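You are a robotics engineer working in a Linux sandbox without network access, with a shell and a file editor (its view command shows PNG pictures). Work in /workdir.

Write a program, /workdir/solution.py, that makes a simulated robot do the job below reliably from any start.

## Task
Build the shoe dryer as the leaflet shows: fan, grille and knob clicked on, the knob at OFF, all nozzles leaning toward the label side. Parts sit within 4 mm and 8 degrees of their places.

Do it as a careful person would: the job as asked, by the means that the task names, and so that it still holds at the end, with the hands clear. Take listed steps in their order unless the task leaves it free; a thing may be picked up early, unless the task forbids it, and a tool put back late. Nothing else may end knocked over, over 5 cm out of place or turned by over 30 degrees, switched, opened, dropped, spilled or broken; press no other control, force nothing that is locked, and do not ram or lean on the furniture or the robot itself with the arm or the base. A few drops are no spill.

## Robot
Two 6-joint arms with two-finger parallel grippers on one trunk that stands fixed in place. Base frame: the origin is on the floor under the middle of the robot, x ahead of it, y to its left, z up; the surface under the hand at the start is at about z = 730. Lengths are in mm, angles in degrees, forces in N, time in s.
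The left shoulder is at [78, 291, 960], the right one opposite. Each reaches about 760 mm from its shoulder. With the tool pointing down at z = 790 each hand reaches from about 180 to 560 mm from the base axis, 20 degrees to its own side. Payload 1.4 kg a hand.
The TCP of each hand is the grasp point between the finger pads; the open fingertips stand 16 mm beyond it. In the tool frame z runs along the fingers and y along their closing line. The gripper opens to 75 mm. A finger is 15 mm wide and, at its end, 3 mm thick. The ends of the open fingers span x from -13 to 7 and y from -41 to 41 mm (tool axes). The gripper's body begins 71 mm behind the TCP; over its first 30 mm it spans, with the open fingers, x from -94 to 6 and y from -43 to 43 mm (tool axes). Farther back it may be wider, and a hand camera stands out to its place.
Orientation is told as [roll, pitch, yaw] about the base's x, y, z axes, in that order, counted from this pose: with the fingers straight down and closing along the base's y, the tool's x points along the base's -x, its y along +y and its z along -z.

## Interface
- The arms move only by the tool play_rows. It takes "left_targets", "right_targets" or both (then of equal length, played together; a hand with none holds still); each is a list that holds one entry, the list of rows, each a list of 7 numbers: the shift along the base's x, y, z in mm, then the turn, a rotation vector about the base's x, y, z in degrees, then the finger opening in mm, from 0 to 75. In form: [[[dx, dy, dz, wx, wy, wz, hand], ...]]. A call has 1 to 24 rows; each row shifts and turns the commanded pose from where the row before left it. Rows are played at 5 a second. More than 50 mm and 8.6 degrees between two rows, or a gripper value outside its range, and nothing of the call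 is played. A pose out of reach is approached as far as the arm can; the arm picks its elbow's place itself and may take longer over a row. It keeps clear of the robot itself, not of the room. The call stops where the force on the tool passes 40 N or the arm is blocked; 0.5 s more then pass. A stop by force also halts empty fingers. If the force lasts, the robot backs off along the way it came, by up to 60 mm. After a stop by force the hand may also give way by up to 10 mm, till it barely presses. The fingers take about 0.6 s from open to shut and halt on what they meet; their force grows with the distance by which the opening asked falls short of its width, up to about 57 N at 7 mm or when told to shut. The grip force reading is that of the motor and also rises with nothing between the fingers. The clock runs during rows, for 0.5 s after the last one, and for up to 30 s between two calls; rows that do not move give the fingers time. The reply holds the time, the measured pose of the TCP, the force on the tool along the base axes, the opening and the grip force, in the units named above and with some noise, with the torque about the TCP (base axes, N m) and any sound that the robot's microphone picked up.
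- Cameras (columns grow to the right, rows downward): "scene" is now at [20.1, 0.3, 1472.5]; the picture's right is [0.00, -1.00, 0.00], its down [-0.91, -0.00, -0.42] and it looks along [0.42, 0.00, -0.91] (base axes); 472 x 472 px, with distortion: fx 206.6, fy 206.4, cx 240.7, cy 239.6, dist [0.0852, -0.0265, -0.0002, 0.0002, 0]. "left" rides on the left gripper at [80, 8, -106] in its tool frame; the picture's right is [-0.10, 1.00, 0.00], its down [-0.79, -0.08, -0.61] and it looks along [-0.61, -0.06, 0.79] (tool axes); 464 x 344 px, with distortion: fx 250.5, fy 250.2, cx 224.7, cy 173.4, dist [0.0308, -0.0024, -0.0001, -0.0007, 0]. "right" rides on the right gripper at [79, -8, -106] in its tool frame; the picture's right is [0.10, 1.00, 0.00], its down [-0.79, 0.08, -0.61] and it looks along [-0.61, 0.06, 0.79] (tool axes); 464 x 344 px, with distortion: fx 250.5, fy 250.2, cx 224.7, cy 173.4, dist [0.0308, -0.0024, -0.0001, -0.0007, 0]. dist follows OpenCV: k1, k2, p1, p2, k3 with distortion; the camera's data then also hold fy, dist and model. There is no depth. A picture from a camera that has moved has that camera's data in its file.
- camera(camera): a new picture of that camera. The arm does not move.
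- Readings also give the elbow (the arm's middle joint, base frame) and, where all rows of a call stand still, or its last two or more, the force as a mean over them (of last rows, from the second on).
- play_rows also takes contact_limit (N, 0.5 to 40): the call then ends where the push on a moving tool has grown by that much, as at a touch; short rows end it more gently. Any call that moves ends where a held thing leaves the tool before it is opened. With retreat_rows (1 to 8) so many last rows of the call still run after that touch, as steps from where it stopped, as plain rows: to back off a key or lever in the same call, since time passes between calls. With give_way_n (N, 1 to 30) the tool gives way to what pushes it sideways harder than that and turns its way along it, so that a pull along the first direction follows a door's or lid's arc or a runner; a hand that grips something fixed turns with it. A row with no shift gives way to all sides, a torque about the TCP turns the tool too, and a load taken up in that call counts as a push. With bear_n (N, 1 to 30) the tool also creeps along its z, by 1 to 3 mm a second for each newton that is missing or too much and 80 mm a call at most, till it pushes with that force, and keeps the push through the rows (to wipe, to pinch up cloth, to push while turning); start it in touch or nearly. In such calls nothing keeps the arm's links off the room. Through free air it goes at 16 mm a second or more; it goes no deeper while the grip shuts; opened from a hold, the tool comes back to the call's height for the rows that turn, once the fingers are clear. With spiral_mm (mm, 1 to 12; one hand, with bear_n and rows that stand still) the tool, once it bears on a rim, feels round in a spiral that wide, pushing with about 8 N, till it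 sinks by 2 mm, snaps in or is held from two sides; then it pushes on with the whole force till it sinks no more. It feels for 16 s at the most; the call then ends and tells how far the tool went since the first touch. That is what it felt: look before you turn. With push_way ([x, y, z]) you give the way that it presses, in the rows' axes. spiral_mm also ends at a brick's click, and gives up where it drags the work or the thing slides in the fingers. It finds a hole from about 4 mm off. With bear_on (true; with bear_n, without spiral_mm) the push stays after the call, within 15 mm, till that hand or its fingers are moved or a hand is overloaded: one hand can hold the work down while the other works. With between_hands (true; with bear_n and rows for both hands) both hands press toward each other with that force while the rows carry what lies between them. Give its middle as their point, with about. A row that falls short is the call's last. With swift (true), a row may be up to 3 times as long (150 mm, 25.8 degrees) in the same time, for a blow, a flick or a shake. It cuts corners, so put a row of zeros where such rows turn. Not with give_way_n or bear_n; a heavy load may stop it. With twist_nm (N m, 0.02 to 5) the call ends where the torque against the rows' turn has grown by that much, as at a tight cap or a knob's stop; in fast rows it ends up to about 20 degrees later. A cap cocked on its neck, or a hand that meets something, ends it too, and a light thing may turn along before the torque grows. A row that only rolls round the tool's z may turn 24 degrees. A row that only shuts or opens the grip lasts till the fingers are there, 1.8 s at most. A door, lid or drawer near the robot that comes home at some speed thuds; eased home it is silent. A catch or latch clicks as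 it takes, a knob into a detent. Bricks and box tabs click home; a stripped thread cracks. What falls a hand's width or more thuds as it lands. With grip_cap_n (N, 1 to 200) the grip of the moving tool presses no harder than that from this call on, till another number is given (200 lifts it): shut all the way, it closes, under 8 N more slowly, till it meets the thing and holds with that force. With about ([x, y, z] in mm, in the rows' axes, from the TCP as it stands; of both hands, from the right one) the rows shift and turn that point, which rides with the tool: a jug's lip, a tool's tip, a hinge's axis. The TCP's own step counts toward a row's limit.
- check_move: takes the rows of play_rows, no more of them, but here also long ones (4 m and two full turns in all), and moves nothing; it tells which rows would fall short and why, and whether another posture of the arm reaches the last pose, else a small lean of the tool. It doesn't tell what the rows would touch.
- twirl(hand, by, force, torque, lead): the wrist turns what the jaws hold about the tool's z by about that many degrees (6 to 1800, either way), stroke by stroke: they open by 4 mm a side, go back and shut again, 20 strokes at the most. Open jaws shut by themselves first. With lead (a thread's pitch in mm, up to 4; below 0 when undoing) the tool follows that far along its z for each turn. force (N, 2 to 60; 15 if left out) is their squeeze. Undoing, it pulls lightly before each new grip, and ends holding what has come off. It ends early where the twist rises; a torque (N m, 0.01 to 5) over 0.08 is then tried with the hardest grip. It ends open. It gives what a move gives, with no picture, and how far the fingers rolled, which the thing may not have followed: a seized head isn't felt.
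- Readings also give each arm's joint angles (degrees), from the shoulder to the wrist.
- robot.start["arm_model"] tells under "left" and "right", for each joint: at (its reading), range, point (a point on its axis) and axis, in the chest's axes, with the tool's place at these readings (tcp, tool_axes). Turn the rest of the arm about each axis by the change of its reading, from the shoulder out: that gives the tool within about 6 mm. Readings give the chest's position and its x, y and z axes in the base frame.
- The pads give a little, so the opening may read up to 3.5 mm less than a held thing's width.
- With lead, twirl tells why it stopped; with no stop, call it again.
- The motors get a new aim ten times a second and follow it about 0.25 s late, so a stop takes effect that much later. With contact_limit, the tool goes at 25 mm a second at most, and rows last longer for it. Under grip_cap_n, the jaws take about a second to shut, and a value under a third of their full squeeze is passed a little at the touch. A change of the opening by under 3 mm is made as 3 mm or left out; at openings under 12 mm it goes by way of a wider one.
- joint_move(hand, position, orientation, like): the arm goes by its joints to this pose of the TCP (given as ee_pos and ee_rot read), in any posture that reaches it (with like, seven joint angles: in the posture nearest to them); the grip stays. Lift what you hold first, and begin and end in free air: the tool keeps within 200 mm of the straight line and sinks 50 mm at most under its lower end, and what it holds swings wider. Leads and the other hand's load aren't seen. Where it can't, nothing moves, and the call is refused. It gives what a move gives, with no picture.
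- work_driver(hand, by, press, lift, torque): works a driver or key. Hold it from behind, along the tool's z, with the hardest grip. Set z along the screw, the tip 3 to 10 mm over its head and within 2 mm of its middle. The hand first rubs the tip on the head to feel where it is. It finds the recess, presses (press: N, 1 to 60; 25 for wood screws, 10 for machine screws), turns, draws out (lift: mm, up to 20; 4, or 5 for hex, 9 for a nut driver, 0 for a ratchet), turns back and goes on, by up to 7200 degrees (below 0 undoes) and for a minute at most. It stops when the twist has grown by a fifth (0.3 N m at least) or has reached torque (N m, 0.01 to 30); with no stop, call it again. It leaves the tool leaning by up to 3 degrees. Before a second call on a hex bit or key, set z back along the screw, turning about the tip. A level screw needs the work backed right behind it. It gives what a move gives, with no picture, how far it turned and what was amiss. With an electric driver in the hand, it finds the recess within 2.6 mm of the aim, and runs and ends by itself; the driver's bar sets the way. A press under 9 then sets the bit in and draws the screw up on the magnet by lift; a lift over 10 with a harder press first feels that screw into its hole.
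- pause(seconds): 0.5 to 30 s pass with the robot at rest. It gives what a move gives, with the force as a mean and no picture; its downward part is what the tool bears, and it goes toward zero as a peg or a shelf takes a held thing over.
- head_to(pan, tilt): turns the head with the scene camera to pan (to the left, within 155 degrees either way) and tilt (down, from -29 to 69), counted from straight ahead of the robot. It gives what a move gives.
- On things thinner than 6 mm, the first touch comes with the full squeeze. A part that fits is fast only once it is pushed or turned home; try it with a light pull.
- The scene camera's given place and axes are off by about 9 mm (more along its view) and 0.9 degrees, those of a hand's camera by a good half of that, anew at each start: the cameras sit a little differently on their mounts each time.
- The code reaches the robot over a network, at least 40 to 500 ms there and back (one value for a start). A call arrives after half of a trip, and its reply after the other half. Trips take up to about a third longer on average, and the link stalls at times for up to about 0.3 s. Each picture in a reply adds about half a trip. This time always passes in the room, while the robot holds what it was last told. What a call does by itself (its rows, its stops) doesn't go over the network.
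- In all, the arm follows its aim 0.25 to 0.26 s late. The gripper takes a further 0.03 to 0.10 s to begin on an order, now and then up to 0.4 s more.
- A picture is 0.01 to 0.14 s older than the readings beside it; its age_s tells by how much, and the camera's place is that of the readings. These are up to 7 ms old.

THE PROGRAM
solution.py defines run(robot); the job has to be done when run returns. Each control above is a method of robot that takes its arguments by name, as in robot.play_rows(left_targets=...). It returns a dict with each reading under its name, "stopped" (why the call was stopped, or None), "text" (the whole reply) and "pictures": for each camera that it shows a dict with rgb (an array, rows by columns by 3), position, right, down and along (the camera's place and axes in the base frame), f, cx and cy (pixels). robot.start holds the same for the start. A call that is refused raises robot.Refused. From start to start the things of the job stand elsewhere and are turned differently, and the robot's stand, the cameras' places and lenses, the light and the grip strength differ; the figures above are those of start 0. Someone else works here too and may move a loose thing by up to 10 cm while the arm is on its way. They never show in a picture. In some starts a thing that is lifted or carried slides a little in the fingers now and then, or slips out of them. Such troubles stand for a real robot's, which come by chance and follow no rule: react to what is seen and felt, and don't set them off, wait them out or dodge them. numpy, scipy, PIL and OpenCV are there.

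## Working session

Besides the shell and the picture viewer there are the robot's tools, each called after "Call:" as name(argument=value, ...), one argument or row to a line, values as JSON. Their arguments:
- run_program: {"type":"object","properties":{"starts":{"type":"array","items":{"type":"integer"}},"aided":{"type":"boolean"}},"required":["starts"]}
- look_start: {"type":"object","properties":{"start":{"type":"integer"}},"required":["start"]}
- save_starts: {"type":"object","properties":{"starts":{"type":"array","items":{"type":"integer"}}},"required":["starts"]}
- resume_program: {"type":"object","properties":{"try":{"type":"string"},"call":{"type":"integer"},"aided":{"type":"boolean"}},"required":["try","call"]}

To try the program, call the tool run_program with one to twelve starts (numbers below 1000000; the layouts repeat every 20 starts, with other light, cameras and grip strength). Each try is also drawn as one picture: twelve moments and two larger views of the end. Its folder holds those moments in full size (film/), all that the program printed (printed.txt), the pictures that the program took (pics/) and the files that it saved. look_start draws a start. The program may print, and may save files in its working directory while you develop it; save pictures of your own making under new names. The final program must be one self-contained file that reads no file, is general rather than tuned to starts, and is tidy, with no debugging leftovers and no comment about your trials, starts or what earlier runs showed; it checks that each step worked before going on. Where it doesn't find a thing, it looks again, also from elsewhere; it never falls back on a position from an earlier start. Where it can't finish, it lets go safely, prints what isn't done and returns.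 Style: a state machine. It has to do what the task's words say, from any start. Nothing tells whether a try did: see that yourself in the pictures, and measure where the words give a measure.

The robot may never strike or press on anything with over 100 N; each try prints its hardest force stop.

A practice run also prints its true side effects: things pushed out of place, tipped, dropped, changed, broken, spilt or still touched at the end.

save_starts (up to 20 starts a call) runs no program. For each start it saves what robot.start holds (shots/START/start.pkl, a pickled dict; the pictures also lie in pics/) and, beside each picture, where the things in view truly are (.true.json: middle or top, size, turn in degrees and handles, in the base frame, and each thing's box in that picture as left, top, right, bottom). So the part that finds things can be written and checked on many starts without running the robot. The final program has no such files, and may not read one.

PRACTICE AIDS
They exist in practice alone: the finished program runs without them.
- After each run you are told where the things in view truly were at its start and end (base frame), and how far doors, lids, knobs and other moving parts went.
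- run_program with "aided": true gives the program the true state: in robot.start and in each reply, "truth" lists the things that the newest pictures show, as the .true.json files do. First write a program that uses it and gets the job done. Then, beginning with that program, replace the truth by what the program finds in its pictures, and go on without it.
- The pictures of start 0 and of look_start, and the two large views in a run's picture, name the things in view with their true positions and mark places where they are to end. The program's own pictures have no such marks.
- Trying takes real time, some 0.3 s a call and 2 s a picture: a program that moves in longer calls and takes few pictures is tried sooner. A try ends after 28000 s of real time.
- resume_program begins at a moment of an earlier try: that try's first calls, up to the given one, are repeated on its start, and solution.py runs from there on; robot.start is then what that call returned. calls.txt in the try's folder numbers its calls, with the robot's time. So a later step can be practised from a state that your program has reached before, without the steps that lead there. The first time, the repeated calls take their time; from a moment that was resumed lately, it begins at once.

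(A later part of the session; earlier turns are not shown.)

```bash
cd /workdir && cat src/h_arm.py src/j_plan.py
```

```text
# ---------------------------------------------------------------- moving an arm


class Setback(Exception):
    """A step did not work; the state machine decides what to do next."""


class NoWay(Setback):
    """No free path was found, and nothing has moved."""


PARKED = np.array([42.0, -4.0, 96.0, 70.0, 0.0, 0.0])


class Arm:
    """Moves one arm to true poses, through the calibration and round the obstacles."""

    def __init__(self, robot, world, side, rng):
        self.robot, self.world, self.rig, self.side, self.rng = robot, world, world.rig, side, rng
        self.reply, self.opening = robot.start, FULL_OPENING
        self.held = None

    @property
    def joints(self):
        return inverse(self.side, read_pose(self.reply, self.side))

    @property
    def tool(self):
        return self.rig.tool(self.side, self.joints)

    @property
    def width(self):
        return self.reply[self.side + "_grip_width"]

    @property
    def force(self):
        return np.array(self.reply[self.side + "_ft_force"])

    def play(self, steps, **options):
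        """Plays steps of shift and turn at the present opening; tells why they were cut short, if so."""
        rows = [[*map(float, step), float(self.opening)] for step in steps]
        for first in range(0, len(rows), 24):
            self.reply = self.robot.play_rows(**{self.side + "_targets": [rows[first:first + 24]]}, **options)
            if self.reply["stopped"]:
                print('  stopped', self.side, self.reply["time_s"], self.reply["stopped"][:70])  # DEV
                return self.reply["stopped"]
        return None

    def follow(self, tools, pace, rest=1, **options):
        """Goes through true tool poses in rows of at most pace mm, then rests for some rows."""
        poses = np.concatenate([read_pose(self.reply, self.side)[None], forward(self.side, self.rig.aim(self.side, tools))])
        steps = step_between(poses[:-1], poses[1:])
        marks = np.r_[0, np.cumsum(np.maximum(norm(steps[:, :3]) / pace, norm(steps[:, 3:]) / min(7.5, pace / 3)))]
        at = np.linspace(0, marks[-1], int(marks[-1]) + 2)
        i = np.clip(np.searchsorted(marks, at) - 1, 0, len(steps) - 1)
        poses = stepped(poses[i], steps[i] * ((at - marks[i]) / (np.diff(marks)[i] + 1e-9))[:, None])
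        return self.play([*step_between(poses[:-1], poses[1:]), *np.zeros((rest, 6))], **options)

    def glide(self, goal, pace=15, **options):
        """Moves the tool in a straight line."""
        start = self.tool
        step = step_between(start, goal)
        shares = np.linspace(0, 1, int(norm(step) / 15) + 2)[1:, None]
        return self.follow(stepped(start, shares * step), pace, **options)

    def creep(self, goal, way=-UP, point=(0, 0, 0), stride=6.0, within=0.8, touch=0.0):
        """Brings a point of the tool to its goal along a way, in short calls that also steer it onto that line.

        Friction makes each reversal of a joint uncertain, so it never backs up and leaves small turns alone.
        A touch ends it; that is a setback unless it comes within the given distance of the goal.
        """
        spare, wound, bearing = 3, 0.0, -np.inf
        for _ in range(40):
            tool = self.tool
            error = move(goal, point) - move(tool, point)
            ahead, askew = max(error @ way, 0), norm(step_between(tool, goal)[3:]) > 0.8
            across = error - (error @ way) * way
            if ahead < 0.8:
                spare -= 1
                if spare < 0 or (norm(across) < within and not askew):
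                    return
            R, advance = (goal if askew else tool)[:3, :3], min(ahead, stride)
            stopped = self.follow(pose(R, move(tool, point) + across + advance * way - R @ point)[None], 10)
            gained = (move(self.tool, point) - move(tool, point)) @ way
            wound += advance - gained
            if gained > 0.75 * advance > 1:
                wound, bearing = 0.0, self.force @ way
            print('      creep', round(float(ahead), 1), across.round(1), step_between(tool, goal)[3:].round(1), round(float(wound), 1), self.force, file=LOG)  # DEV
            if stopped or wound > 14 or (wound > 2.5 and bearing - self.force @ way > 3.5):
                if not stopped:
                    self.follow(shifted(self.tool, -wound * way)[None], 10)
                if stopped or ahead - gained > touch:
                    raise Setback("the hand met something")
                return

    def travel(self, goal, skip=()):
        """Goes to a tool pose along a planned path, the last stretch slowly and from a new reading."""
        load = None if self.held is None else self.held.spheres()
        width = self.opening if self.held is None else self.width
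        end = self.rig.aim(self.side, goal)
        path = plan_path(self.world, self.side, self.joints, end, width, self.world.solids(skip), load, self.rng)
        if path is None:
            raise NoWay("no free path")
        tools = self.rig.tool(self.side, path[1:])
        for stretch, pace in ((tools[:-4], 42 if self.held is None else 30), (tools[-4:], 18)):
            stopped = len(stretch) and self.follow(stretch, pace)
            if stopped:
                raise Setback("a move was stopped: " + str(stopped))

    def park(self):
        goal = PARKED * [SIDE[self.side], 1, 1, 1, 1, 1]
        if abs(self.joints - goal).max() > 8:
            self.travel(self.rig.tool(self.side, goal))

    def set_opening(self, opening, rows=2, **options):
        self.opening = float(np.clip(opening, 0, FULL_OPENING))
        self.play(np.zeros((rows, 6)), **options)

    def viewpoints(self, target, distances, dips, count=2500):
        """Random reachable tool poses whose camera shows the target clear of the fingers."""
        uniform = functools.partial(self.rng.uniform, size=count)
        way = rz(uniform(-180, 180)) @ ry(uniform(*dips))
        facing = way @ rx(uniform(-75, 75)) @ np.array([[0, 0, 1], [1, 0, 0], [0, 1, 0.0]]) @ rx(uniform(-19, -11))
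        cameras = pose(facing, target - way[..., 0] * uniform(*distances)[:, None])
        tools = cameras @ inv(self.rig.mount[self.side])
        postures, room = self.rig.reach(self.side, tools)
        good = room > 6
        return tools[good], postures[good], cameras[good]

    def go_view(self, target, distances, cost, dips=(35, 88), skip=()):
        """Travels to the free viewpoint that costs least; tells whether there was one."""
        tools, postures, cameras = self.viewpoints(target, distances, dips)
        solids, sights = self.world.solids(), self.world.solids(skip)
        order = np.argsort(cost(postures, cameras))[:400]
        for chunk in np.split(order, np.arange(16, len(order), 16)) if len(order) else ():
            free = np.minimum(self.world.clearance(self.side, tools[chunk], FULL_OPENING, solids), self.world.headroom(tools[chunk])) > 25
            for i in chunk[free & self.world.in_sight(cameras[chunk, :3, 3], target, sights)][:2]:
                with contextlib.suppress(NoWay):
                    self.travel(tools[i])
                    return True
        return False


class Plunge:
    """Lowers a point of the tool along the upright line through its goal, and pushes there.

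    It keeps track of the command, so that the push can be taken back without a jump. The joints are
    soft, the wrist most of all, so each is wound up by just the torque that a straight push needs.
    """

    STIFFNESS = np.radians([80.0, 80.0, 80.0, 10.0, 10.0, 10.0])

    def __init__(self, arm, goal, point):
        self.arm, self.goal, self.point = arm, goal, point
        self.command, self.trim = read_pose(arm.reply, arm.side), self.offset * LEVEL
        self.ordered, self.load, self.clicked = self.height, 0.0, False

    @property
    def offset(self):
        return move(self.arm.tool, self.point) - move(self.goal, self.point)

    @property
    def height(self):
        return self.offset[2]

    def _wound(self, offset, force):
        """The command that puts the point at an offset from its goal and pushes there with a force in N."""
        arm = self.arm
        q = arm.rig.aim(arm.side, shifted(self.goal, self.trim + offset))
        places = move(forward(arm.side, q + np.vstack([np.zeros(6), np.eye(6)])), [self.point])[:, 0]
        return forward(arm.side, q + (places[1:] - places[0]) @ force / np.radians(1000) / self.STIFFNESS)

    def _play(self, commands):
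        arm, step = self.arm, step_between(self.command, commands[0])
        lead_in = stepped(self.command, np.linspace(0, 1, 3 + int(norm(step / [8, 8, 8, 2, 2, 2])))[:, None] * step)
        poses = np.array([*lead_in, *commands[1:]])
        stopped = arm.play([*step_between(poses[:-1], poses[1:]), np.zeros(6)])
        self.command = read_pose(arm.reply, arm.side) if stopped else poses[-1]
        self.clicked |= any(sound in str(arm.reply.get("heard")) for sound in ("snap", "click"))
        return stopped

    def order(self, height, force=(0, 0, 0)):
        """Commands a height over the goal, and a further force in N; tells why it was cut short, if so."""
        stopped = self._play([self._wound(height * UP, force)])
        self.ordered, self.load = (self.height, 0.0) if stopped else (height, -force[2])
        print('      order', round(float(height), 1), np.round(force, 1), self.offset.round(1), self.arm.force, self.arm.reply.get("heard") or '', file=LOG)  # DEV
        return stopped

    def shift_goal(self, shift):
        """Moves the goal and leaves the command where it is."""
        self.goal, self.trim, self.ordered = shifted(self.goal, shift), self.trim - shift * LEVEL, self.ordered - shift[2]

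    def steer(self, height):
        """Works the point onto its line while coming down to about a height."""
        for _ in range(5 + int(max(self.height - height, 0) / 4)):
            self.trim -= 0.9 * self.offset * LEVEL
            above = self.height - height
            if self.order(self.ordered - (min(above, 4) if above > 0 else -3 * (above < -2))):
                raise Setback("the part met something")
            if norm(self.offset * LEVEL) < 0.5 and self.height < height + 2 or self.ordered < self.height - 7:
                return

    def sink(self, expected):
        """Goes straight down till it meets something, which is expected below a height."""
        slow = 0
        while self.height > -6 and self.ordered > self.height - 10:
            before, bearing = self.height, self.arm.force[2]
            stopped = self.order(self.ordered - 3)
            slow = slow + 1 if before - self.height < 1.5 and self.height < expected else 0
            if stopped or slow > 1 or (slow and self.arm.force[2] > bearing + 2):
                return

    def stir(self, sideways):
        """Circles once on a rim, with a light push down and a given one to the side."""
        rim, ways = self.height, rz(np.arange(0, 361, 30))[..., 0]
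        self._play([self._wound(rim * UP + sideways / 3 * way, sideways * way - 3 * UP) for way in ways])
        print('      stir', sideways, self.offset.round(1), self.arm.force, file=LOG)  # DEV

    def push(self, down, sideways=(0, 0, 0)):
        return self.order(self.height, sideways - down * UP)

    def ease(self):
        """Takes the push back in steps, so that the arm does not spring up."""
        height = self.height
        for load in np.linspace(self.load, 1, int(self.load / 8) + 2)[1:]:
            height = min(self.height, height + 1.5)
            self.order(height, -load * UP)

    def rise(self, height):
        """Draws straight back up to a height; tells whether the part came along under a light pull."""
        self.ordered = self.height
        while self.height < height:
            before = self.height
            stopped = self.order(self.ordered + 5)
            lag = self.ordered - self.height
            if stopped or lag > 24 or (lag > 13 and self.arm.force[2] < -4):
                self.push(1)
                return False
            if self.height > before + 2:
                self.trim -= 0.7 * self.offset * LEVEL
        return True
# ---------------------------------------------------------------- choosing grips

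BACK_OFF = pose(p=(0, 0, -38))
LIFT = 25.0
Leg = collections.namedtuple("Leg", "side grip width gap source target final cost")


def free_spots(world, solids, count):
    """Places on the board, well apart, that have the most room and lie at a handy distance."""
    spots = move(world.rig.place("board"), box(np.arange(-370, 371, 20), np.arange(-120, 121, 20), [BOARD_TOP]))
    standing = [solid for solid in solids if solid[2] is not FIXTURES["board"].hulls[0]]
    merit, chosen = world.room(spots[:, None] + 9 * UP, np.zeros(1), standing, floor=0) - abs(spots[:, 0] - 340) / 8, []
    while len(chosen) < count:
        chosen.append(spots[merit.argmax()])
        merit[norm(spots - chosen[-1]) < 75] -= 100
    return np.array(chosen)


class Route:
    """The cheapest chain of grips that takes a part to its goal, resting it on the board between them.

    Place 0 is where the part lies, place 1 its goal. A chain ends there, or at a fixed cost where
    the part is let fall flat. A hold replaces the first grip. Clearances are tested only for the
    grips that the cheapest chain would use.
    """

    REGRIP = 7.0

    def __init__(self, world, part, goal, depth, hold=None, shunned=(), spare=False):
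        self.world, self.kind, self.depth, self.hold = world, part.kind, depth, hold
        self.solids = world.solids([part])
        self.places = np.array([goal if hold else part.T, goal])
        self.place_costs, self.ends = np.array([np.inf, 0]), np.array([False, True])
        grips = part.kind.grips_at(self.places[0])
        grips = grips.joined(*(self._spare_grips(T) for T in self.places[bool(hold):] if spare), *([hold.grip()] if hold else []))
        self.grips, self.widths, self.gaps, self.grip_costs = grips
        self.handles = self.kind.twins[:, None] @ self.grips
        self.costs = np.stack([self._reach_costs(T, True) for T in self.places])
        self.costs[1] += self._sight_costs()
        for side, tool in shunned:
            step = step_between(self.places[:, None, None] @ self.handles, tool)
            self.costs[:, :, list(SIDE).index(side)] += 4 * np.exp(-(norm(step * [1, 1, 1, 0.7, 0.7, 0.7]) / 20) ** 2)
        self.tested = np.zeros(self.costs.shape, bool)
        self.leg = self._search()
        if self.leg is None or self.leg.cost > self.REGRIP + 2:
            self._add_resting_places()
            self.leg = self._search()

    def _spare_grips(self, place):
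        """Some of the part's spare grips that an arm can take freely at a place."""
        spare, found = self.kind.spare_grips(), []
        spare = spare.only(move(place @ spare.tools, GUARDED[:8] * (1, 0.7, 1))[..., 2].min(1) > self.world.rig.level)
        for side in SIDE:
            tools = place @ spare.tools
            grips = spare.only(np.flatnonzero((self.world.rig.reach(side, tools)[1] > 3) & (tools[:, 2, 2] < 0.1))[:1500])
            if len(grips.tools):
                gaps = np.min([self.world.clearance(side, place @ grips.tools @ shift, grips.widths + grips.gaps, self.solids) - needed
                               for shift, needed in ((np.eye(4), 0.5), (BACK_OFF, 6))], 0)
                grips = self.kind.usable(grips.only(np.flatnonzero(gaps > 0)[:200]))
                found.append(grips.only(np.argsort(grips.costs + np.arange(len(grips.costs)) / 30)[:60]))
        return spare.only(slice(0)).joined(*found)

    def _reach_costs(self, place, allowed):
        """By twin, arm and grip: how awkward the arm's posture is at a place."""
        costs = np.full((len(self.handles), 2, len(self.grips)), np.inf)
        tools = place @ self.handles
        allowed = allowed & (tools[..., 2, 2] < 0.1)
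        for arm, side in enumerate(SIDE):
            q, room = self.world.rig.reach(side, tools[allowed])
            awkward = (np.maximum(14 - room, 0) / 9) ** 2 + (q[:, 4] / 70) ** 2 + (q[:, 5] / 130) ** 2
            costs[:, arm][allowed] = np.where(room > 3, awkward, np.inf)
        return costs

    def _sight_costs(self):
        """By arm and grip: how badly the hand's camera sees the part's underside meet its seat."""
        cameras = np.array([self.grips @ self.world.rig.mount[side] for side in SIDE])
        ray = move(inv(cameras), [[0, 0, -8.0]])[..., 0, :]
        off_axis, steep = angle_between(ray, UP), angle_between(cameras[..., :3, 3], UP)
        return 3 * ramp(off_axis, 22, 36) + 3 * ramp(steep, 30, 10) + 3 * ramp(steep, 65, 88)

    def _add_resting_places(self):
        world, kind, board = self.world, self.kind, self.world.rig.place("board")
        standing = [solid for solid in self.solids if solid[2] is not FIXTURES["board"].hulls[0]]
        chosen = free_spots(world, self.solids, 12)
        places, costs, place_costs, ends = [self.places], [self.costs], [self.place_costs], [self.ends]
        spheres = gripper_spheres(self.widths + self.gaps)
        for number, rest in enumerate(kind.rests_like(-self.hold.T[2] if self.hold else self.places[0, 2])):
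            lowest = [(move(rest @ handles, spheres[..., :3])[..., 2] - spheres[..., 3]).min(-1) for handles in self.handles]
            spins = len(kind.twins) > 4 and abs(rest[2, 2]) > 0.99
            tries = (pose(p=chosen)[:, None] @ SPINS[:1 if spins else None] @ rest).reshape(-1, 4, 4)
            skin = move(tries, kind.skin)
            gaps = world.room(skin, np.zeros(len(kind.skin)), standing, floor=0)
            fits = (gaps > 18) & (abs(move(inv(board), skin)[..., :2]) < BOARD_SIZE - 8).all((1, 2))
            places.append(tries[fits])
            costs += [self._reach_costs(T, np.array(lowest) > 2)[None] for T in tries[fits]]
            place_costs.append(self.REGRIP + 3 * (number > 0) + 6 * (number > 2) + 2 * ramp(gaps[fits], 50, 18))
            ends.append(np.full(fits.sum(), number == len(kind.rests)))
        self.places, self.costs, self.place_costs, self.ends = map(np.concatenate, (places, costs, place_costs, ends))
        self.tested = np.concatenate([self.tested, np.zeros(self.costs[2:].shape, bool)])

    def _test(self, place, through):
        """Adds the cost of tight clearance to the untested grips at a place that look best."""
        ranked = np.where(self.tested[place], np.inf, self.costs[place] + through)
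        best = np.argsort(ranked, None)[:24]
        twins, arms, grips = np.unravel_index(best[np.isfinite(ranked.flat[best])], ranked.shape)
        lift, openings = (self.depth + LIFT, self.widths + RELEASE_GAP) if place == 1 else (LIFT, self.widths + self.gaps)
        for arm, side in enumerate(SIDE):
            twin, grip = twins[arms == arm], grips[arms == arm]
            if len(grip):
                tools = self.places[place] @ self.handles[twin, grip]
                tools = np.concatenate([tools, tools @ BACK_OFF, shifted(tools, lift * UP)])
                _, room = self.world.rig.reach(side, tools)
                gaps = self.world.clearance(side, tools, np.tile(openings[grip], 3), self.solids).reshape(3, -1)
                room = room.reshape(3, -1).min(0)
                held = bool(self.hold) & (grip == len(self.grips) - 1)
                free = (room > 1) & (gaps.min(0) > np.where(held, -2, 0.5)) & (gaps[1] > 6)
                eyes = (tools[len(grip):2 * len(grip)] @ self.world.rig.mount[side])[:, :3, 3]
                top = move(self.places[place], self.kind.centre) + (8 + self.depth * (place == 1)) * UP
                tight = 2.2 * ramp(gaps.min(0), 9, 0) ** 2 + 3 * ramp(room, 10, 1) + 3 * ~self.world.in_sight(eyes, top, self.solids)
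                self.costs[place, twin, arm, grip] += np.where(free, tight, np.inf)
                self.tested[place, twin, arm, grip] = True

    def _chain(self, via):
        """The cheapest chain as (place, arm, grip, next place) with its cost, and what each hold costs from there."""
        to_go = np.where(self.ends, self.place_costs, np.inf)
        for _ in range(4):
            holding = (via + to_go[:, None, None]).min(0)
            picking = via + self.grip_costs + holding
            to_go = self.place_costs + np.where(self.ends, 0, picking.min((1, 2)))
        if self.hold:
            arm = list(SIDE).index(self.hold.side)
            picking[0] = np.inf
            picking[0, arm, -1] = holding[arm, -1]
        chain, place, cost = [], 0, picking[0].min()
        while not self.ends[place] and np.isfinite(cost) and len(chain) < 6:
            arm, grip = np.unravel_index(picking[place].argmin(), picking[place].shape)
            chain.append((place, arm, grip, (via[:, arm, grip] + to_go).argmin()))
            place = chain[-1][3]
        return chain, cost, holding

    def _search(self):
        via = self.costs.min(1)
        for _ in range(400):
            chain, cost, holding = self._chain(via)
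            if not chain:
                return None
            stops = [(place, self.costs[place, :, arm, grip].argmin(), arm, grip)
                     for source, arm, grip, target in chain for place in (source, target)]
            untested = [stop for stop in stops[bool(self.hold):] if not self.tested[stop]]
            if not untested:
                (source, first, arm, grip), (target, second, _, _) = stops[:2]
                self.chain = [(list(SIDE)[a], np.round(self.places[p][:3, 3]).tolist(), round(float(angle_between(-(self.places[p] @ self.handles[t, g])[:3, 2], UP)))) for p, t, a, g in stops]  # DEV
                return Leg(list(SIDE)[arm], self.grips[grip], self.widths[grip], self.gaps[grip],
                           self.places[source] @ self.kind.twins[first], self.places[target] @ self.kind.twins[second], target == 1, cost)
            for place, _, arm, grip in untested:
                through = np.minimum(holding, cost) + self.grip_costs
                through[arm, grip] = -100
                self._test(place, through)
                via[place] = self.costs[place].min(0)
        return None


def next_leg(*task):
    """The first leg of the cheapest route, with spare grips where the usual ones do badly."""
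    routes = [Route(*task)]
    if routes[0].leg is None or routes[0].leg.cost > 2 * Route.REGRIP + 2:
        routes.append(Route(*task, spare=True))
    CHAINS[:] = [(round(float(route.leg.cost), 1), route.chain) if route.leg else None for route in routes]  # DEV
    return min((route.leg for route in routes if route.leg), key=lambda leg: leg.cost, default=None)


CHAINS = []  # DEV
```

```bash
cd /workdir && cat src/i_eyes.py src/g_world.py
```

```text
# ---------------------------------------------------------------- looking


class Eyes:
    """Takes pictures, masks the robot in them, and keeps the calibration up to date from them."""

    def __init__(self, robot, world, arms, rng):
        self.robot, self.world, self.rig, self.arms, self.rng = robot, world, world.rig, arms, rng
        self.white = {}

    def shoot(self, camera):
        picture = Picture(camera, self.robot.camera(camera=camera)["pictures"][camera])
        picture.postures = {side: arm.joints for side, arm in self.arms.items() if side != camera}
        if camera in SIDE:
            picture.opening = self.arms[camera].width
            picture.joints = inverse(camera, picture.told @ inv(self.rig.told_mount[camera]))
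        self.prepare(picture)
        return picture

    def prepare(self, picture):
        """Gives a picture its best known pose, its mask and its tones."""
        picture.T = self.rig.camera(picture)
        edges = [np.linspace(a, b, 40) for a, b in itertools.combinations(TRUNK.verts, 2)]
        blind = picture.cover(inv(picture.T), [np.vstack(edges)])
        for side, q in picture.postures.items():
            hand = move(self.rig.tool(side, q), [(-30, y, z) for y in (-35, 35) for z in (-15, -70)] + [(-44, 0, -150), (70, 0, -112)])
            blind |= picture.cover_beads(*self.rig.links(side, q)) | picture.cover_beads(hand, np.full(len(hand), 60))
        if picture.camera in SIDE:
            blind |= picture.cover(inv(self.rig.mount[picture.camera]), gripper_pieces(picture.opening), grow=3)
        picture.blind = blind
        if picture.camera in self.white:
            picture.shade(self.white[picture.camera])

    def balance(self, picture):
        """Takes a camera's white from the top of the base."""
        top = box(np.arange(-110, 111, 10), np.arange(-60, 61, 10), [BASE_TOP])
        self.white[picture.camera] = picture.white_at(move(self.rig.place("base"), top))
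        picture.shade(self.white[picture.camera])

    def screens(self, picture, skip=()):
        """The meshes that can hide things in a picture, posed in its camera."""
        back = inv(picture.T)
        found = [(FIXTURES[name].meshes[0], back @ self.rig.place(name)) for name in ("base", "board") if name not in skip]
        return found + [(part.kind.meshes[0], back @ part.T) for part in self.world.parts
                        if part.T is not None and part not in skip]

    def learn(self, picture, names=("base", "board"), more=()):
        """Updates the calibration from the fixtures in a picture; tells for each whether it fitted."""
        self.rig.drift(picture)
        results = {}
        for name in names:
            results[name] = self.rig.observe(picture, name, [*self.screens(picture, [name]), *more], self.rng)
            picture.T = self.rig.camera(picture)
            self.world.carry_fitted()
            if results[name] is not None: picture.notes = getattr(picture, 'notes', []) + [(results[name], *self.rig.note)]  # DEV
        return results

    def fit_loose(self, kind, T, pictures, skip=()):
        """Fits a loose part near T to the nearest pictures that show it; returns how well, and its pose."""
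        views, shares = [], []
        for picture in sorted(pictures, key=lambda picture: norm(picture.T[:3, 3] - T[:3, 3])):
            screens = self.screens(picture, skip)
            shown, share = coverage(picture, kind, T, screens)
            if shown > 0.45 and len(views) < 5:
                views.append((picture, inv(picture.T), screens, 0.8))
                shares.append(share)
        if not views:
            return 0.0, T
        fit = Fit(views, kind.meshes, T, spread_in_room(T, kind.centre, 6, 6, 4, 10, 10, 12))
        rest, askew = kind.nearest_rest(fit.T)
        rest = self.world.grounded(kind, rest)
        if askew < 12 and abs(rest[2, 3] - fit.T[2, 3]) < 6:
            flat = Fit(views, kind.meshes, rest, spread_in_room(rest, kind.centre, 3, 3, 0.8, 0.5, 0.5, 6), (3, 2, 2))
            fit = flat if flat.quality > fit.quality - 0.05 else fit
        share = np.mean([coverage(picture, kind, fit.T, screens)[1] for picture, _, screens, _ in views])
        floating = abs(self.world.grounded(kind, fit.T)[2, 3] - fit.T[2, 3])
        return fit.quality * ramp(share, 0.35, 0.75) * ramp(floating, 22, 5) * ramp(fit.count, 0, 60), fit.T

    def refit(self, picture, part, *doubt):
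        """Fits a part anew where it should be, within shifts and turns along the room's axes; tells whether it is there."""
        kind, screens, back = part.kind, self.screens(picture, [part]), inv(picture.T)
        doubt, views = spread_in_room(part.T, kind.centre, *doubt), [(picture, back, screens, 0.01)]
        fit = Fit(views, kind.meshes, part.T, doubt)
        if fit.quality < 0.65:
            start = picture.T @ search_pose(picture, kind.meshes, back @ part.T, 3 * doubt, self.rng)
            fit = max(fit, Fit(views, kind.meshes, start, 3 * doubt, prior=part.T), key=lambda fit: fit.quality)
        there = fit.quality > 0.4 and coverage(picture, kind, fit.T, screens)[1] > 0.55
        print('    refit', kind.name, there, fit.count, round(fit.quality, 2), step_between(part.T, fit.T).round(1), round(fit.matches[0][2], 2), file=LOG)  # DEV
        show(picture, [(kind.meshes, back @ fit.T)], kind.name)  # DEV
        if there:
            part.T = with_line(fit.T, [picture])[0] if kind is KNOB else fit.T
        return there

    def see_hold(self, arm, *doubt, spin=0.0):
        """Fits the held part anew in a picture of its hand; returns that picture, or None if nothing fits.

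        The doubt is along and about the tool's axes, the spin about the part's own.
        The base's dark holes are masked, and a pose far from the last one must be clearly the better one.
        """
        picture, hold = self.shoot(arm.side), arm.held
        kind, back, masked = hold.part.kind, inv(self.rig.mount[arm.side]), copy.copy(picture)
        own = picture.cover(back @ hold.T, [hull.verts for hull in kind.hulls], grow=4)
        masked.blind = picture.blind | (picture.cover(inv(picture.T) @ self.rig.place("base"), HOLES, grow=2) > own)
        views, pads = [(masked, back, (), 0.01)], move(inv(hold.T), (0, 0, 9))
        fit = Fit(views, kind.meshes, hold.T, spread_in_room(hold.T, pads, *doubt) + spread(0, 0, 0, 0, 0, spin))
        log = [round(float(fit.merit(kind.colour)) / max(fit.count, 1), 2)]  # DEV
        for slide, turn, enough in ((4, 10, 0.8), (9, 40, 0.45)):
            if fit.merit(kind.colour) < enough * fit.count:
                wide = spread_in_room(hold.T, pads, slide, 0.4, slide, 3, turn, 3) + spread(0, 0, 0, 0, 0, 2 * spin)
                for start in (hold.T, inv(back) @ search_pose(masked, kind.meshes, back @ hold.T, wide, self.rng)):
                    other = Fit(views, kind.meshes, start, wide, prior=hold.T)
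                    log.append(round(float(other.merit(kind.colour)) / max(fit.count, 1), 2))  # DEV
                    far = norm(step_between(hold.T @ pose(p=pads), other.T @ pose(p=pads)))
                    if other.merit(kind.colour) > fit.merit(kind.colour) + 3 + 0.03 * fit.count + min(far / 3, 4):
                        fit = other
        print('    hold', fit.count, round(fit.quality, 2), log, step_between(hold.T, fit.T).round(1), round(fit.matches[0][2], 2), file=LOG)  # DEV
        if fit.merit(kind.colour) <= 0:
            show(picture, [(kind.meshes, back @ fit.T)], 'not held')  # DEV
            return None
        hold.T = fit.T
        if kind is KNOB:
            hold.T = inv(picture.T @ back) @ with_line(picture.T @ back @ fit.T, [picture])[0]
        return picture

    def miss_parts(self, picture):
        """Loses the loose parts that a picture should show and does not."""
        for part in self.world.parts:
            if part.T is not None and part.fitted is None:
                shown, share = coverage(picture, part.kind, part.T, self.screens(picture, [part]))
                if shown > 0.6 and share < 0.3:
                    print('  gone', part.kind.name, picture.camera, round(shown, 2), round(share, 2))  # DEV
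                    part.lose()

    def orient_knob(self, knob, pictures):
        """Finds which end of the knob bears the line, and where it points; an unseen line is on the lower end."""
        ends = sorted((knob.T, knob.T @ pose(rx(180), KNOB.height * UP)), key=lambda T: -T[2, 2])
        for looked_at in (None, *(end for end in ends if end[2, 2] > -0.5)):
            for side in sorted(SIDE, key=lambda side: -SIDE[side] * knob.centre[1]) if looked_at is not None else ():
                self.arms[OTHER[side]].park()
                if self.arms[side].go_view(knob.centre, (200, 400), lambda _, cameras: norm(cameras[:, :3, 3] - knob.centre) / 10
                                           + angle_between(cameras[:, :3, 3] - knob.centre, looked_at[:3, 2]), (25, 88), [knob, "board"]):
                    pictures = [*pictures, self.shoot(side)]
                    self.learn(pictures[-1])
                    break
            T, contrast = max((with_line(end, pictures) for end in ends), key=lambda reading: reading[1])
            if contrast > LINE_CONTRAST:
                knob.T = T
                return
        knob.T = ends[1]

    def find_base(self, picture):
        """Finds the base anew in a picture of the scene camera, unless it turns out to be where it was."""
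        state, doubt = self.rig.state.copy(), self.rig.doubt.copy()
        self.rig.put("base", search_base(picture, self.rig.level))
        self.world.carry_fitted()
        if not self.learn(picture, ["base"])["base"]:
            self.rig.state, self.rig.doubt = state, doubt
            self.world.carry_fitted()

    def scan(self, targets, wanted=3):
        """Near pictures that show each target from several directions."""
        pictures, ways = [], [[] for _ in targets]

        def novelty(i, eyes):
            return np.min([*(angle_between(eyes - targets[i], way) for way in ways[i]), np.full(len(eyes), 50)], 0)

        def cost(postures, cameras):
            eyes, points = cameras[:, :3, 3], move(inv(cameras), targets)
            x, y = points[..., 0] / points[..., 2], points[..., 1] / points[..., 2]
            worth = ((abs(x) < 0.65) & (abs(y + 0.28) < 0.25) & (points[..., 2] > 0)) * ramp(norm(points), 430, 230)
            gain = sum(worth[:, i] * novelty(i, eyes) * (1 + (i == index)) for i in range(len(targets)) if len(ways[i]) < wanted)
            return 0.05 * norm(postures - arm.joints) - gain

        for index in np.argsort(-targets[:, 1]):
            sides = sorted(SIDE, key=lambda side: -SIDE[side] * targets[index, 1])
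            for _ in range(wanted):
                for arm in map(self.arms.get, sides if len(ways[index]) < wanted else ()):
                    self.arms[OTHER[arm.side]].park()
                    if arm.go_view(targets[index], (200, 420), cost, (38, 88), ["board"]):
                        picture = self.shoot(arm.side)
                        self.learn(picture)
                        self.miss_parts(picture)
                        pictures.append(picture)
                        eye = picture.T[:3, 3]
                        shown = picture.sees(picture.project(targets), 22) & (norm(targets - eye) < 400)
                        for i in np.flatnonzero(shown & ~behind_base(self.rig, eye, targets)):
                            ways[i] += [eye - targets[i]] * int(novelty(i, eye[None])[0] > 18)
                        break
        return pictures

    def find_fixtures(self):
        """Finds the base, the board and the leaflet in a new picture of the scene camera."""
        picture = self.shoot("scene")
        middle = plan_points(self.rig.level + BASE_TOP)[40:150:2, 100:280:2].reshape(-1, 3)
        uv = picture.project(middle)
        colours = picture.sample(picture.image, uv[None])[0][picture.sees(uv)]
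        picture.shade(np.median(colours[np.argsort(colours.min(1))[-len(colours) // 20:]], 0))
        self.rig.put("base", search_base(picture, self.rig.level))
        self.balance(picture)
        self.rig.put("board", search_board(picture, self.rig.level))
        self.rig.put("leaflet", search_leaflet(picture, self.rig.level))
        results = self.learn(picture, ("board", "base", "leaflet"))
        self.world.table = search_table(picture, self.rig.level, self.rig.place("board"))
        return picture, results

    def survey(self, side):
        """Pictures of the base and of this arm's half of the table, from postures that differ widely."""
        arm, pictures = self.arms[side], []
        base, board = self.rig.place("base")[:3, 3], self.rig.place("board")[:3, 3]
        spots = [(-110, 60), (-90, 260), (-60, 440), (130, 420), (170, 200), (20, 250)]
        targets = [base + BASE_TOP * UP] * 3 + [board + [x, y * SIDE[side], 25] for x, y in spots]

        def cost(postures, cameras):
            novelty = [norm((postures - picture.joints) * [1, 1, 1, 1, 1, 0.6]) for picture in pictures]
            return norm(cameras[:, :3, 3] - target) / 6 + 0.1 * abs(postures[:, 5]) - np.min([*novelty, np.full(len(cameras), 55)], 0)

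        for target in targets:
            if not arm.go_view(target, (220, 460), cost, (40, 88), skip=["base", "board"]):
                continue
            picture = self.shoot(side)
            if not pictures:
                self.balance(picture)
                if not self.rig.fit_mount(side, [picture], self.rng):
                    continue
                self.prepare(picture)
            self.learn(picture)
            pictures.append(picture)
        return pictures

    def review(self, pictures):
        """Goes through the survey's pictures once more, now that the estimates are close."""
        for picture in pictures:
            self.rig.last_joints = {side: np.full(6, 1e3) for side in SIDE}
            self.prepare(picture)
            self.learn(picture, ("board", "base", "leaflet") if picture.camera == "scene" else ("base", "board"))
# ---------------------------------------------------------------- keeping clear


class World:
    """The table, the fixtures and the parts, as obstacles."""

    REACH = 60.0

    def __init__(self, rig):
        self.rig, self.parts, self.table = rig, [], None
        self.unknown_below = TABLE_LEVEL + 150

    def solids(self, skip=()):
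        """Every obstacle as (owner, pose, hull)."""
        found = [("trunk", np.eye(4), hull) for hull in (TRUNK, *SHOULDERS)]
        for name, fixture in FIXTURES.items():
            T = self.rig.place(name)
            found += [(name, T, hull) for hull in fixture.hulls]
        found += [(part, part.T, hull) for part in self.parts if part.T is not None for hull in part.kind.hulls]
        return [solid for solid in found if solid[0] not in skip]

    def carry_fitted(self):
        """Keeps the fitted parts on the base as its estimated place changes."""
        for part in self.parts:
            if part.fitted is not None:
                part.T = self.rig.place("base") @ part.fitted

    def ground(self, points):
        """Height of what a loose part would rest on under points: the table, the board, a holder or the base."""
        on_board, on_base = (move(inv(self.rig.place(name)), points)[..., :2] for name in ("board", "base"))
        height = BOARD_TOP * (abs(on_board) < BOARD_SIZE).all(-1)
        near = (abs(on_board[..., 1] - BLOCKS[0][1]) < 25)
        for x, y, a, b in BLOCKS:
            on_block = near & (abs(on_board[..., 0] - x) < 31)
            height[on_block] = np.where(norm((on_board[on_block] - (x, y)) / (a + 5, b + 5)) < 1, BLOCK_TOP - SPIGOT, BLOCK_TOP)
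        height[(abs(on_base) < (137, 82)).all(-1)] = BOARD_TOP + BASE_TOP
        return self.rig.level + height

    def grounded(self, kind, T):
        """Poses raised or lowered till the part touches the ground."""
        corners = move(T, kind.corners)
        return shifted(T, (self.ground(corners) - corners[..., 2]).max(-1)[..., None] * UP)

    def room(self, centres, radii, solids, floor=None):
        """For each set of spheres, the gap to the nearest obstacle; gaps over REACH are not told apart."""
        floor = self.rig.level if floor is None else floor
        gaps = np.minimum((centres[..., 2] - radii).min(-1) - floor, self.REACH)
        lows, highs = (centres - radii[:, None]).min(-2), (centres + radii[:, None]).max(-2)
        for owner, T, hull in solids:
            corners = move(T, hull.verts)
            low, high = corners.min(0), corners.max(0)
            sets = np.flatnonzero(np.maximum(low - highs, lows - high).max(-1) < gaps)
            if len(sets):
                apart = np.maximum(low - centres[sets], centres[sets] - high).max(-1) - radii
                rows, columns = np.nonzero(apart < gaps[sets, None])
                points = move(inv(T), centres[sets[rows], columns])
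                distance = hull.distance(points)
                if owner == "base":
                    distance = base_distance(points, distance)
                np.minimum.at(gaps, sets[rows], distance - radii[columns])
        return gaps

    def clearance(self, side, tools, opening, solids, load=None):
        """Gap between the obstacles and an arm at these tool poses, with a load's spheres in the tool frame."""
        spheres = gripper_spheres(opening)
        centres, radii = self.rig.links(side, self.rig.aim(side, tools, rough=True))
        centres, radii = [move(tools, spheres[..., :3]), centres[:, 3:]], [GRIPPER_BEADS[:, 3], radii[3:]]
        if load is not None:
            centres.append(move(tools, load[:, :3]))
            radii.append(load[:, 3])
        guard = TRUNK.distance(move(tools, GUARDED)).min(-1) - 4
        return np.minimum(self.room(np.concatenate(centres, 1), np.concatenate(radii), solids), guard)

    def headroom(self, tools):
        """How far a gripper stays above the height that parts not yet found may have."""
        spheres = gripper_spheres(FULL_OPENING)
        return (move(tools, spheres[:, :3])[..., 2] - spheres[:, 3]).min(-1) - self.unknown_below

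    def in_sight(self, eyes, target, solids):
        """Which eyes have a free line to the target."""
        line = target + (eyes - target)[:, None] * np.linspace(0.12, 1, 16)[:, None]
        gaps = np.full(len(eyes), np.inf)
        for _, T, hull in solids:
            gaps = np.minimum(gaps, hull.distance(move(inv(T), line)).min(-1))
        return gaps > 4


def base_distance(points, to_box):
    """Adds the well, its rim and the knob's shaft to the distance from the base's box."""
    from_well, height = norm(points[:, :2] - WELL), points[:, 2]
    rim = np.maximum(abs(from_well - 24) - 1.5, height - WELL_RIM)
    shaft = np.maximum(norm(points[:, :2] - KNOB_SHAFT) - 3, height - BASE_TOP - 11)
    return np.minimum(np.minimum(rim, shaft), np.maximum(to_box, 22.8 - from_well))


def joint_path(corners):
    """Postures along straight lines in joint space, close enough for clearance tests."""
    path = [corners[0][None]]
    for a, b in zip(corners, corners[1:]):
        count = int(norm((b - a) * [9, 9, 8, 4.5, 3.5, 2.2]) / 16) + 2
        path.append(np.linspace(a, b, count)[1:])
    return np.vstack(path)


def plan_path(world, side, start, goal, opening, solids, load, rng):
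    """A joint path that keeps well clear of everything, except near its two ends."""
    ends = np.array([start, goal])
    end_tools = world.rig.tool(side, ends)

    def gaps(tools):
        return np.array([world.clearance(side, tools, opening, solids, load), world.headroom(tools)])

    end_gaps = gaps(end_tools).T[..., None]

    def is_clear(path, margin):
        for stride in (4, 1):
            away = [norm((path[::stride] - end) * [7, 7, 6, 4, 3, 2]) for end in ends]
            needed = np.minimum(*(gap - 1 + 0.2 * far for gap, far in zip(end_gaps, away)))
            if (gaps(world.rig.tool(side, path[::stride])) < np.minimum(needed, margin)).any():
                return False
        return True

    def raised(i, count):
        inward = unit((arm_root(side) - end_tools[i, :3, 3]) * [1, 1, 0])
        shift = (rng.uniform(10, 190, (count, 1)) * UP + rng.uniform(-10, 130, (count, 1)) * inward
                 + rng.normal(0, 15, (count, 3)) - rng.uniform(0, 50, (count, 1)) * end_tools[i, :3, 2])
        return np.clip(world.rig.aim(side, shifted(end_tools[i], shift)), JOINT_LOW + 4, JOINT_HIGH - 4)

    for margins in ((22, 12), (16, 9), (12, 6), (9, 4)):
        firsts, lasts = raised(0, 60), raised(1, 60)
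        routes = [[start, goal]] + [[start, a, b, goal] for a, b in zip(firsts, lasts)]
        routes += [[start, a + share * (b - a), goal] for a, b, share in zip(firsts, lasts, rng.uniform(0, 1, 40))]
        for margin, path in itertools.product(margins, sorted(map(joint_path, routes), key=len)):
            if is_clear(path, margin):
                return path
    return None
```

```bash
cd /workdir && cat src/z_dev.py dev/ed.py dev/puts.py; nproc; free -g
```

```text
# DEV{
SHOTS = []


def show(picture, items, label):
    sc = 2
    im = (255 * (picture.raw[..., ::-1] / 255.) ** .7).astype(np.uint8)
    im = cv2.resize(im, None, fx=sc, fy=sc, interpolation=cv2.INTER_CUBIC)
    for meshes, T in items:
        M = Match(picture, meshes, T, 2, [(m, U) for ms, U in items if ms is not meshes for m in ms[:1]], spacing=4)
        uv = (picture.pixel(move(T, M.points)) + .5) * sc - .5
        for u, o in zip(uv, (abs(M.miss(T)) < 1) & (M.weight > .15)):
            cv2.circle(im, (int(round(u[0])), int(round(u[1]))), 1, (0, 255, 0) if o else (0, 0, 255), -1)
    if picture.camera != 'scene':
        im = cv2.rotate(im, cv2.ROTATE_180)
    label = '%03d %s' % (len(SHOTS), label)
    cv2.putText(im, label, (4, 24), 0, .9, (0, 255, 255), 2)
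    print('    shot', label, file=LOG)
    if ROBOT: cv2.imwrite('dbg_%03d.jpg' % len(SHOTS), im)
    SHOTS.append(label)


import copyreg, pickle, re, os, time
np.set_printoptions(precision=2, suppress=True, linewidth=200)


def kind_named(name):
    return next(k for k in globals().values() if isinstance(k, Kind) and k.name == name)


copyreg.pickle(Kind, lambda k: (kind_named, (k.name,)))


class Counted:
    def __init__(self, robot, calls=0):
        self.robot, self.calls, self.start, self.Refused = robot, calls, robot.start, robot.Refused

    def __getattr__(self, name):
        if name.startswith('__') or name == 'robot':

        def call(**kw):
            self.calls += 1
            self.last = getattr(self.robot, name)(**kw)
            return self.last
        return call

    def __reduce__(self):
        return the_robot, (self.calls,)


ROBOT = []


def the_robot(calls):
    if ROBOT:
        ROBOT[0].calls = calls
        return ROBOT[0]


class Log:
    def write(self, text):
        if ROBOT:
            with open('log.txt', 'a') as f:
                f.write(text)


LOG = Log()
_print = print


def print(*a, file=None):
    _print(*a, file=LOG)
    if file is None:
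        _print(*a)


def strip(pictures):
    out = [copy.copy(p) for p in pictures]
    for p in out:
        p.image = p.tones = p.bright = None
    return out


def revive(pictures, white):
    for p in pictures:
        p.image = cv2.GaussianBlur(p.raw.astype(np.float32), (0, 0), .7)
        p.shade(white[p.camera])
    return pictures


def save(obj, name):
    import sys
    module = sys.modules.setdefault(__name__, type(sys)(__name__))
    module.__dict__.update({k: v for k, v in globals().items() if not k.startswith('__')})
    pickle.dump(obj, open(name, 'wb'))


def note(job):
    robot = ROBOT[0]
    print(robot.calls, job.state.name, max(a.reply['time_s'] for a in job.arms.values()), file=LOG)
    if job.state.name in ('FIND', 'CHOOSE', 'INSERT', 'PUT_DOWN', 'INSPECT'):
        twin = copy.copy(job)
        twin.refused, twin.pictures = None, strip(job.pictures)
        for a in job.arms.values():
            a.reply = {k: v for k, v in a.reply.items() if k != 'pictures'}
        save(twin, 'state%d.pkl' % robot.calls)


def dump(job, pictures):
    save((job.world, job.eyes.white, strip(pictures)), 'find%d.pkl' % ROBOT[0].calls)


class Unpickler(pickle.Unpickler):
    def find_class(self, module, name):
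        return globals()[name] if name in globals() and not module.startswith(('numpy', 'scipy', 'builtins')) else super().find_class(module, name)


def load(name):
    return Unpickler(open(name, 'rb')).load()


def resumed(robot):
    ROBOT[:] = [robot]
    name, *more = open('/workdir/dev/resume.txt').read().split() or ['']
    if name and robot.start['time_s'] > 0:
        job = load('/workdir/runs/' + name)
        job.refused = robot.Refused
        revive(job.pictures, job.eyes.white)
        if more:
            exec(open('/workdir/dev/' + more[0]).read(), dict(globals(), job=job))
        else:
            job.run()
        return True
# DEV}
def sub(f,a,b,n=1):
    f='/workdir/src/'+f if '/' not in f else f
    s=open(f).read(); assert s.count(a)>=1,(f,a); assert n==0 or s.count(a)==n,(f,a,s.count(a)); open(f,'w').write(s.replace(a,b))
def between(f,a,b,new):
    f='/workdir/src/'+f if '/' not in f else f
    s=open(f).read(); i=s.index(a); j=s.index(b,i+len(a)) if b else len(s); open(f,'w').write(s[:i]+new+s[j:])
import sys,re,glob
for f in sys.argv[1:]:
    L=open(f).read().split('\n')
    for i,l in enumerate(L):
        if re.match(r'\d+ PUT_DOWN',l):
            j=next(k for k in range(i+1,len(L)) if re.match(r'\d+ [A-Z_]+ ',L[k]) or k==len(L)-1);B=L[i:j]
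            g=lambda k:[b.strip() for b in B if b.strip().startswith(k)]
            if not g('loosened'): continue
            k=next(n for n,b in enumerate(B) if 'loosened' in b)
            h=[re.findall(r'\[([^\]]*)\]',b)[1].split()[-1] for b in B[k:] if b.strip().startswith('order')]
            print(f.split('/')[-2],l.split()[0],re.findall(r'\], (\d+)\)',L[i-1])[1:2],g('hold')[0][:22],'touch',B[k].split()[-1],h,(g('refit') or [''])[0][6:])
2
               total        used        free      shared  buff/cache   available
Mem:               3           0           3           0           0           3
Swap:              0           0           0
```

```bash
cd /workdir && python3 dev/puts.py runs/03[5-9]*/log.txt; ls runs | tail -20; grep -n "loosened" -B14 -A6 runs/039_start19/log.txt | head -80
```

```text
038_start4 938 [] hold 86 0.81 [0.63, 0. touch -6.1] ['-6.2', '-5.8'] large nozzle False 97 0.32 [-10.5  -1.9   1.4  -1.4  -9.6  -6.3] -0.09
038_start4 1002 [] hold 100 0.89 [0.74, 0 touch 0.1] ['-0.1', '0.6'] large nozzle True 110 0.99 [-1.5  0.2  0.4  0.  -0.2 -0.2] 0.16
039_start17 848 ['19'] hold 51 0.93 [0.83] [- touch 0.2] ['-0.', '0.5'] small nozzle True 61 0.89 [ 0.3  0.9 -0.3  2.1  0.7 -0.3] 0.03
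039_start17 954 ['1'] hold 40 0.75 [0.75, 0. touch -0.6] ['-1.1', '-0.8'] small nozzle True 97 0.99 [-0.3 -0.7  0.2  0.2 -0.2 -1.2] -0.16
039_start19 845 ['0'] hold 62 0.87 [0.87] [  touch 0.1] ['-0.5', '-0.2'] small nozzle True 92 1.0 [-1.3  0.1  0.5  0.3  0.3 -0.3] 0.07
039_start19 1071 ['10'] hold 54 0.63 [0.63, 0. touch -1.2] ['-1.6', '-1.3'] large nozzle True 136 0.86 [-1.   0.2 -0.1 -0.8 -0.4 -0.6] 0.06
039_start19 1237 ['10'] hold 105 0.87 [0.83] [ touch -1.5] ['-1.9', '-1.2'] large nozzle True 106 0.9 [-1.6  0.8 -0.4 -1.1  1.  -0.2] 0.08
039_start6 1404 ['19'] hold 49 0.72 [0.69, 0. touch -0.5] ['-0.8', '-0.6'] small nozzle True 93 0.88 [ 1.1 -2.  -0.6  0.8 -1.7 -3. ] -0.3
039_start6 1522 ['18'] hold 123 0.91 [0.91] [ touch -2.2] ['-2.5', '-1.6'] large nozzle True 115 1.0 [-0.  -1.   0.3 -0.4  0.  -0.2] 0.06
039_start6 1627 ['6'] hold 57 0.75 [0.63, 0. touch 3.1] ['2.5', '2.8'] large nozzle False 101 0.23 [ 8.5 -5.6 -3.9  6.4 -2.7  5.6] -0.08
039_start6 1703 ['10'] hold 79 0.96 [0.74, 0. touch -1.9] ['-2.3', '-1.4'] large nozzle True 81 0.45 [-3.4 18.5 -6.2  5.1  5.4  2.7] -0.31
039_start6 1803 ['11'] hold 82 0.94 [0.78, 0. touch -0.7] ['-1.2', '-0.6'] large nozzle True 85 0.98 [ 0.5  0.3  0.3 -0.3  0.1 -0.1] 0.12
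039_start9 838 ['1'] hold 49 0.71 [0.71, 0. touch -1.1] ['-1.2', '-0.8'] small nozzle False 92 0.3 [-1.3 -6.  -1.7  0.2 -6.   5.8] -0.02
039_start9 905 ['39'] hold 80 0.99 [0.99] [- touch -0.1] ['-0.2', '0.4'] small nozzle True 83 1.0 [-0.8 -0.6  0.3 -1.2 -0.   0.1] -0.1
027_start31
028_start31
029_start31
030_start31
031_start11
032_start11
033_start11
034_start11
035_start11
036_start11
037_start10
037_start18
038_start1
038_start12
038_start18
038_start4
039_start17
039_start19
039_start6
039_start9
867-845 CARRY 1162.9
868-   carry [(8.1, [('right', [498.0, -237.0, 845.0], 0), ('right', [363.0, -274.0, 740.0], 0), ('right', [363.0, -274.0, 740.0], 10), ('right', [498.0, -237.0, 845.0], 10)])]
869-845 PUT_DOWN 1162.9
870-    hold 62 0.87 [0.87] [ 0.   0.1 -0.  -0.2 -0.2 -0. ] 0.01
871-      creep 16.2 [0.1 0.5 0. ] [ 0.6  0.1 -0.4] 2.3 [-0.7 -0.7  0.5]
872-      creep 12.6 [-0.8  0.6  0. ] [ 0.6  0.5 -0.4] 0.0 [-3.7  1.   1.5]
873-      creep 5.5 [ 0.7 -0.2  0. ] [-0.  -0.2  0.4] 0.0 [-0.1 -0.3  0.9]
874-      order 6.0 [0 0 0] [1.3 0.7 5.4] [ 0.1 -0.3  0. ] 
875-      order 6.0 [0 0 0] [-0.8  0.2  4.6] [0.5 0.3 0.5] 
876-      order 6.0 [0 0 0] [-0.1  0.3  4.7] [ 0.7  0.6 -0.1] 
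877-      order 3.0 [0 0 0] [-0.   0.8  2.4] [-2.3  0.7  0.7] 
878-      order 0.0 [0 0 0] [0.7 0.1 0.6] [1.1 0.  1.3] 
879-      order -3.0 [0 0 0] [0.7 0.1 0.4] [ 0.5 -0.7  3.9] 
880-      order 0.4 [ 0.  0. -3.] [ 0.2 -0.6  0.2] [-0.9 -0.2  3.6] 
881:      loosened 33.5 6.4 [ 0.3 -0.3  0.1]
882-      order -2.8 [-0. -0. -3.] [ 0.8  0.2 -0.5] [-1.2 -0.8  5.3] 
883-      order -0.5 [ 0.  0. -1.] [ 0.9  0.1 -0.2] [0.3 1.1 2.3] 
884-      creep 38.9 [1.1 0.2 0. ] [ 0.2 -0.2  0. ] 4.5 [ 0.4 -0.5 -1.7]
885-      creep 37.4 [ 3. -0.  0.] [ 0.1 -0.9  0. ] 0.0 [ 1.7  1.  -1.8]
886-      creep 32.2 [-0.1 -0.4 -0. ] [ 0.1 -0.3 -0.1] 0.0 [-0.6  0.2 -0.3]
887-      creep 25.7 [-0.6  0.  -0. ] [ 0.2 -0.2  0. ] 0.0 [-0.3 -0.5 -0.6]
--
1141-1071 PUT_DOWN 1439.5
1142-    hold 54 0.63 [0.63, 0.65, 0.52] [ 0.   0.  -0.  -0.1 -0.2 -0.1] 0.08
1143-      creep 15.1 [-0.1  1.4  0. ] [0.4 0.1 0.1] 0.0 [ 1.  -0.2  0.9]
1144-      creep 9.7 [ 0.  -0.4  0. ] [0.3 0.1 0.1] 0.0 [0.3 0.5 0.7]
1145-      creep 3.9 [ 0.8 -0.   0. ] [0.3 0.1 0.1] 0.0 [ 0.  -0.5 -0.2]
1146-      order 6.0 [0 0 0] [1.  0.5 6. ] [-0.4 -0.4  1.4] 
1147-      order 6.0 [0 0 0] [0.8 0.2 5.6] [ 0.4 -0.7 -0.3] 
1148-      order 6.0 [0 0 0] [-0.5 -0.6  4.5] [ 0.7 -0.5  0.2] 
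1149-      order 6.0 [0 0 0] [-0.5 -0.6  4.5] [-2.3  0.3  0.2] 
1150-      order 6.0 [0 0 0] [-0.4 -1.1  4.2] [ 1.3  1.8 -0.8] 
1151-      order 3.0 [0 0 0] [-0.2  0.   2.3] [ 0.3 -0.9  0.4] 
1152-      order 0.0 [0 0 0] [ 0.2  0.5 -0.4] [ 1.   0.4 -0.1] 
1153-      order -3.0 [0 0 0] [ 0.1  0.4 -0.8] [-0.3 -0.1  3.1] 
1154-      order -0.8 [ 0.  0. -3.] [ 0.4 -0.1 -1.1] [-3.4 -1.6  4.9] 
1155:      loosened 43.4 6.2 [-0.1  0.7 -1.2]
1156-      order -4.1 [-0. -0. -3.] [-0.   0.5 -1.6] [-0.2 -0.4  5.1] 
1157-      order -1.6 [ 0.  0. -1.] [ 0.3  0.2 -1.3] [-0.7 -0.7  2.2] 
1158-      creep 38.1 [ 0.1 -0.2  0. ] [ 0. -0.  0.] 5.6 [-0.4 -0.4 -1. ]
1159-      creep 37.7 [2.7 1.2 0. ] [ 0.4 -0.7  0.1] 0.0 [ 0.  -0.8  0.1]
1160-      creep 32.8 [0.3 0.1 0. ] [ 0.4 -0.7 -0. ] 0.0 [ 0.3  0.7 -0.2]
1161-      creep 24.9 [-2.4 -1.7  0.1] [-0.2  0.3 -0.1] 0.0 [ 0.8  0.7 -0.5]
--
1308-1237 CARRY 1683.0
1309-   carry [(7.8, [('right', [582.0, -74.0, 900.0], 10), ('right', [367.0, -31.0, 740.0], 10), ('right', [367.0, -31.0, 740.0], 40), ('right', [582.0, -74.0, 900.0], 40)])]
1310-1237 PUT_DOWN 1683.0
1311-    hold 105 0.87 [0.83] [ 0.3 -0.   0.1  0.1  0.2 -0.1] -0.03
1312-      creep 15.8 [-1.  -0.5  0. ] [0.2 0.4 0.2] 1.6 [0.2 0.2 1.1]
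1313-      creep 11.4 [-0.4 -0.5  0. ] [0.1 0.4 0.2] 0.0 [-3.8 -4.2  0.8]
1314-      creep 5.7 [ 0.3 -0.3  0. ] [0.2 0.4 0.2] 0.0 [-2.5 -2.8 -0.6]
1315-      order 6.0 [0 0 0] [-0.8 -0.7  4.9] [0.9 0.  1. ] 
1316-      order 6.0 [0 0 0] [-0.1 -0.3  4.4] [-0.8 -2.3  0.5] 
1317-      order 3.0 [0 0 0] [ 0.3 -0.2  2.4] [-1.1 -2.5  0.7] 
1318-      order 0.0 [0 0 0] [ 0.5 -0.  -0.6] [-0.5  0.8  0.7] 
1319-      order -3.0 [0 0 0] [ 0.7 -0.1 -0.7] [0.  0.6 1.8] 
1320-      order -6.0 [0 0 0] [ 0.6  0.1 -0.9] [-0.4 -0.6  2.9] 
1321-      order -0.9 [ 0.  0. -3.] [ 1.1  1.  -1.4] [0.7 0.2 4. ] 
1322:      loosened 43.4 6.0 [ 1.1  0.9 -1.5]
1323-      order -4.4 [-0. -0. -3.] [ 1.5  1.  -1.9] [1.4 1.1 4.9] 
1324-      order -1.9 [ 0.  0. -1.] [ 1.7  0.3 -1.2] [4.4 5.3 2.5] 
1325-      creep 37.8 [ 0.4  0.4 -0.1] [ 0.1  0.  -0.1] 5.0 [-1.4 -2.6  0.5]
1326-      creep 36.8 [-0.1 -1.   0.2] [-0.   0.1 -0.1] 8.1 [-1.3 -1.1 -0.2]
1327-      creep 33.9 [ 0.3 -0.1 -0. ] [ 0.2 -0.1 -0.1] 0.0 [-0.1 -0.9 -0.4]
1328-      creep 28.8 [ 0.8  0.3 -0.1] [ 0.3 -0.2 -0.2] 0.0 [-2.7 -3.3 -0.7]
```

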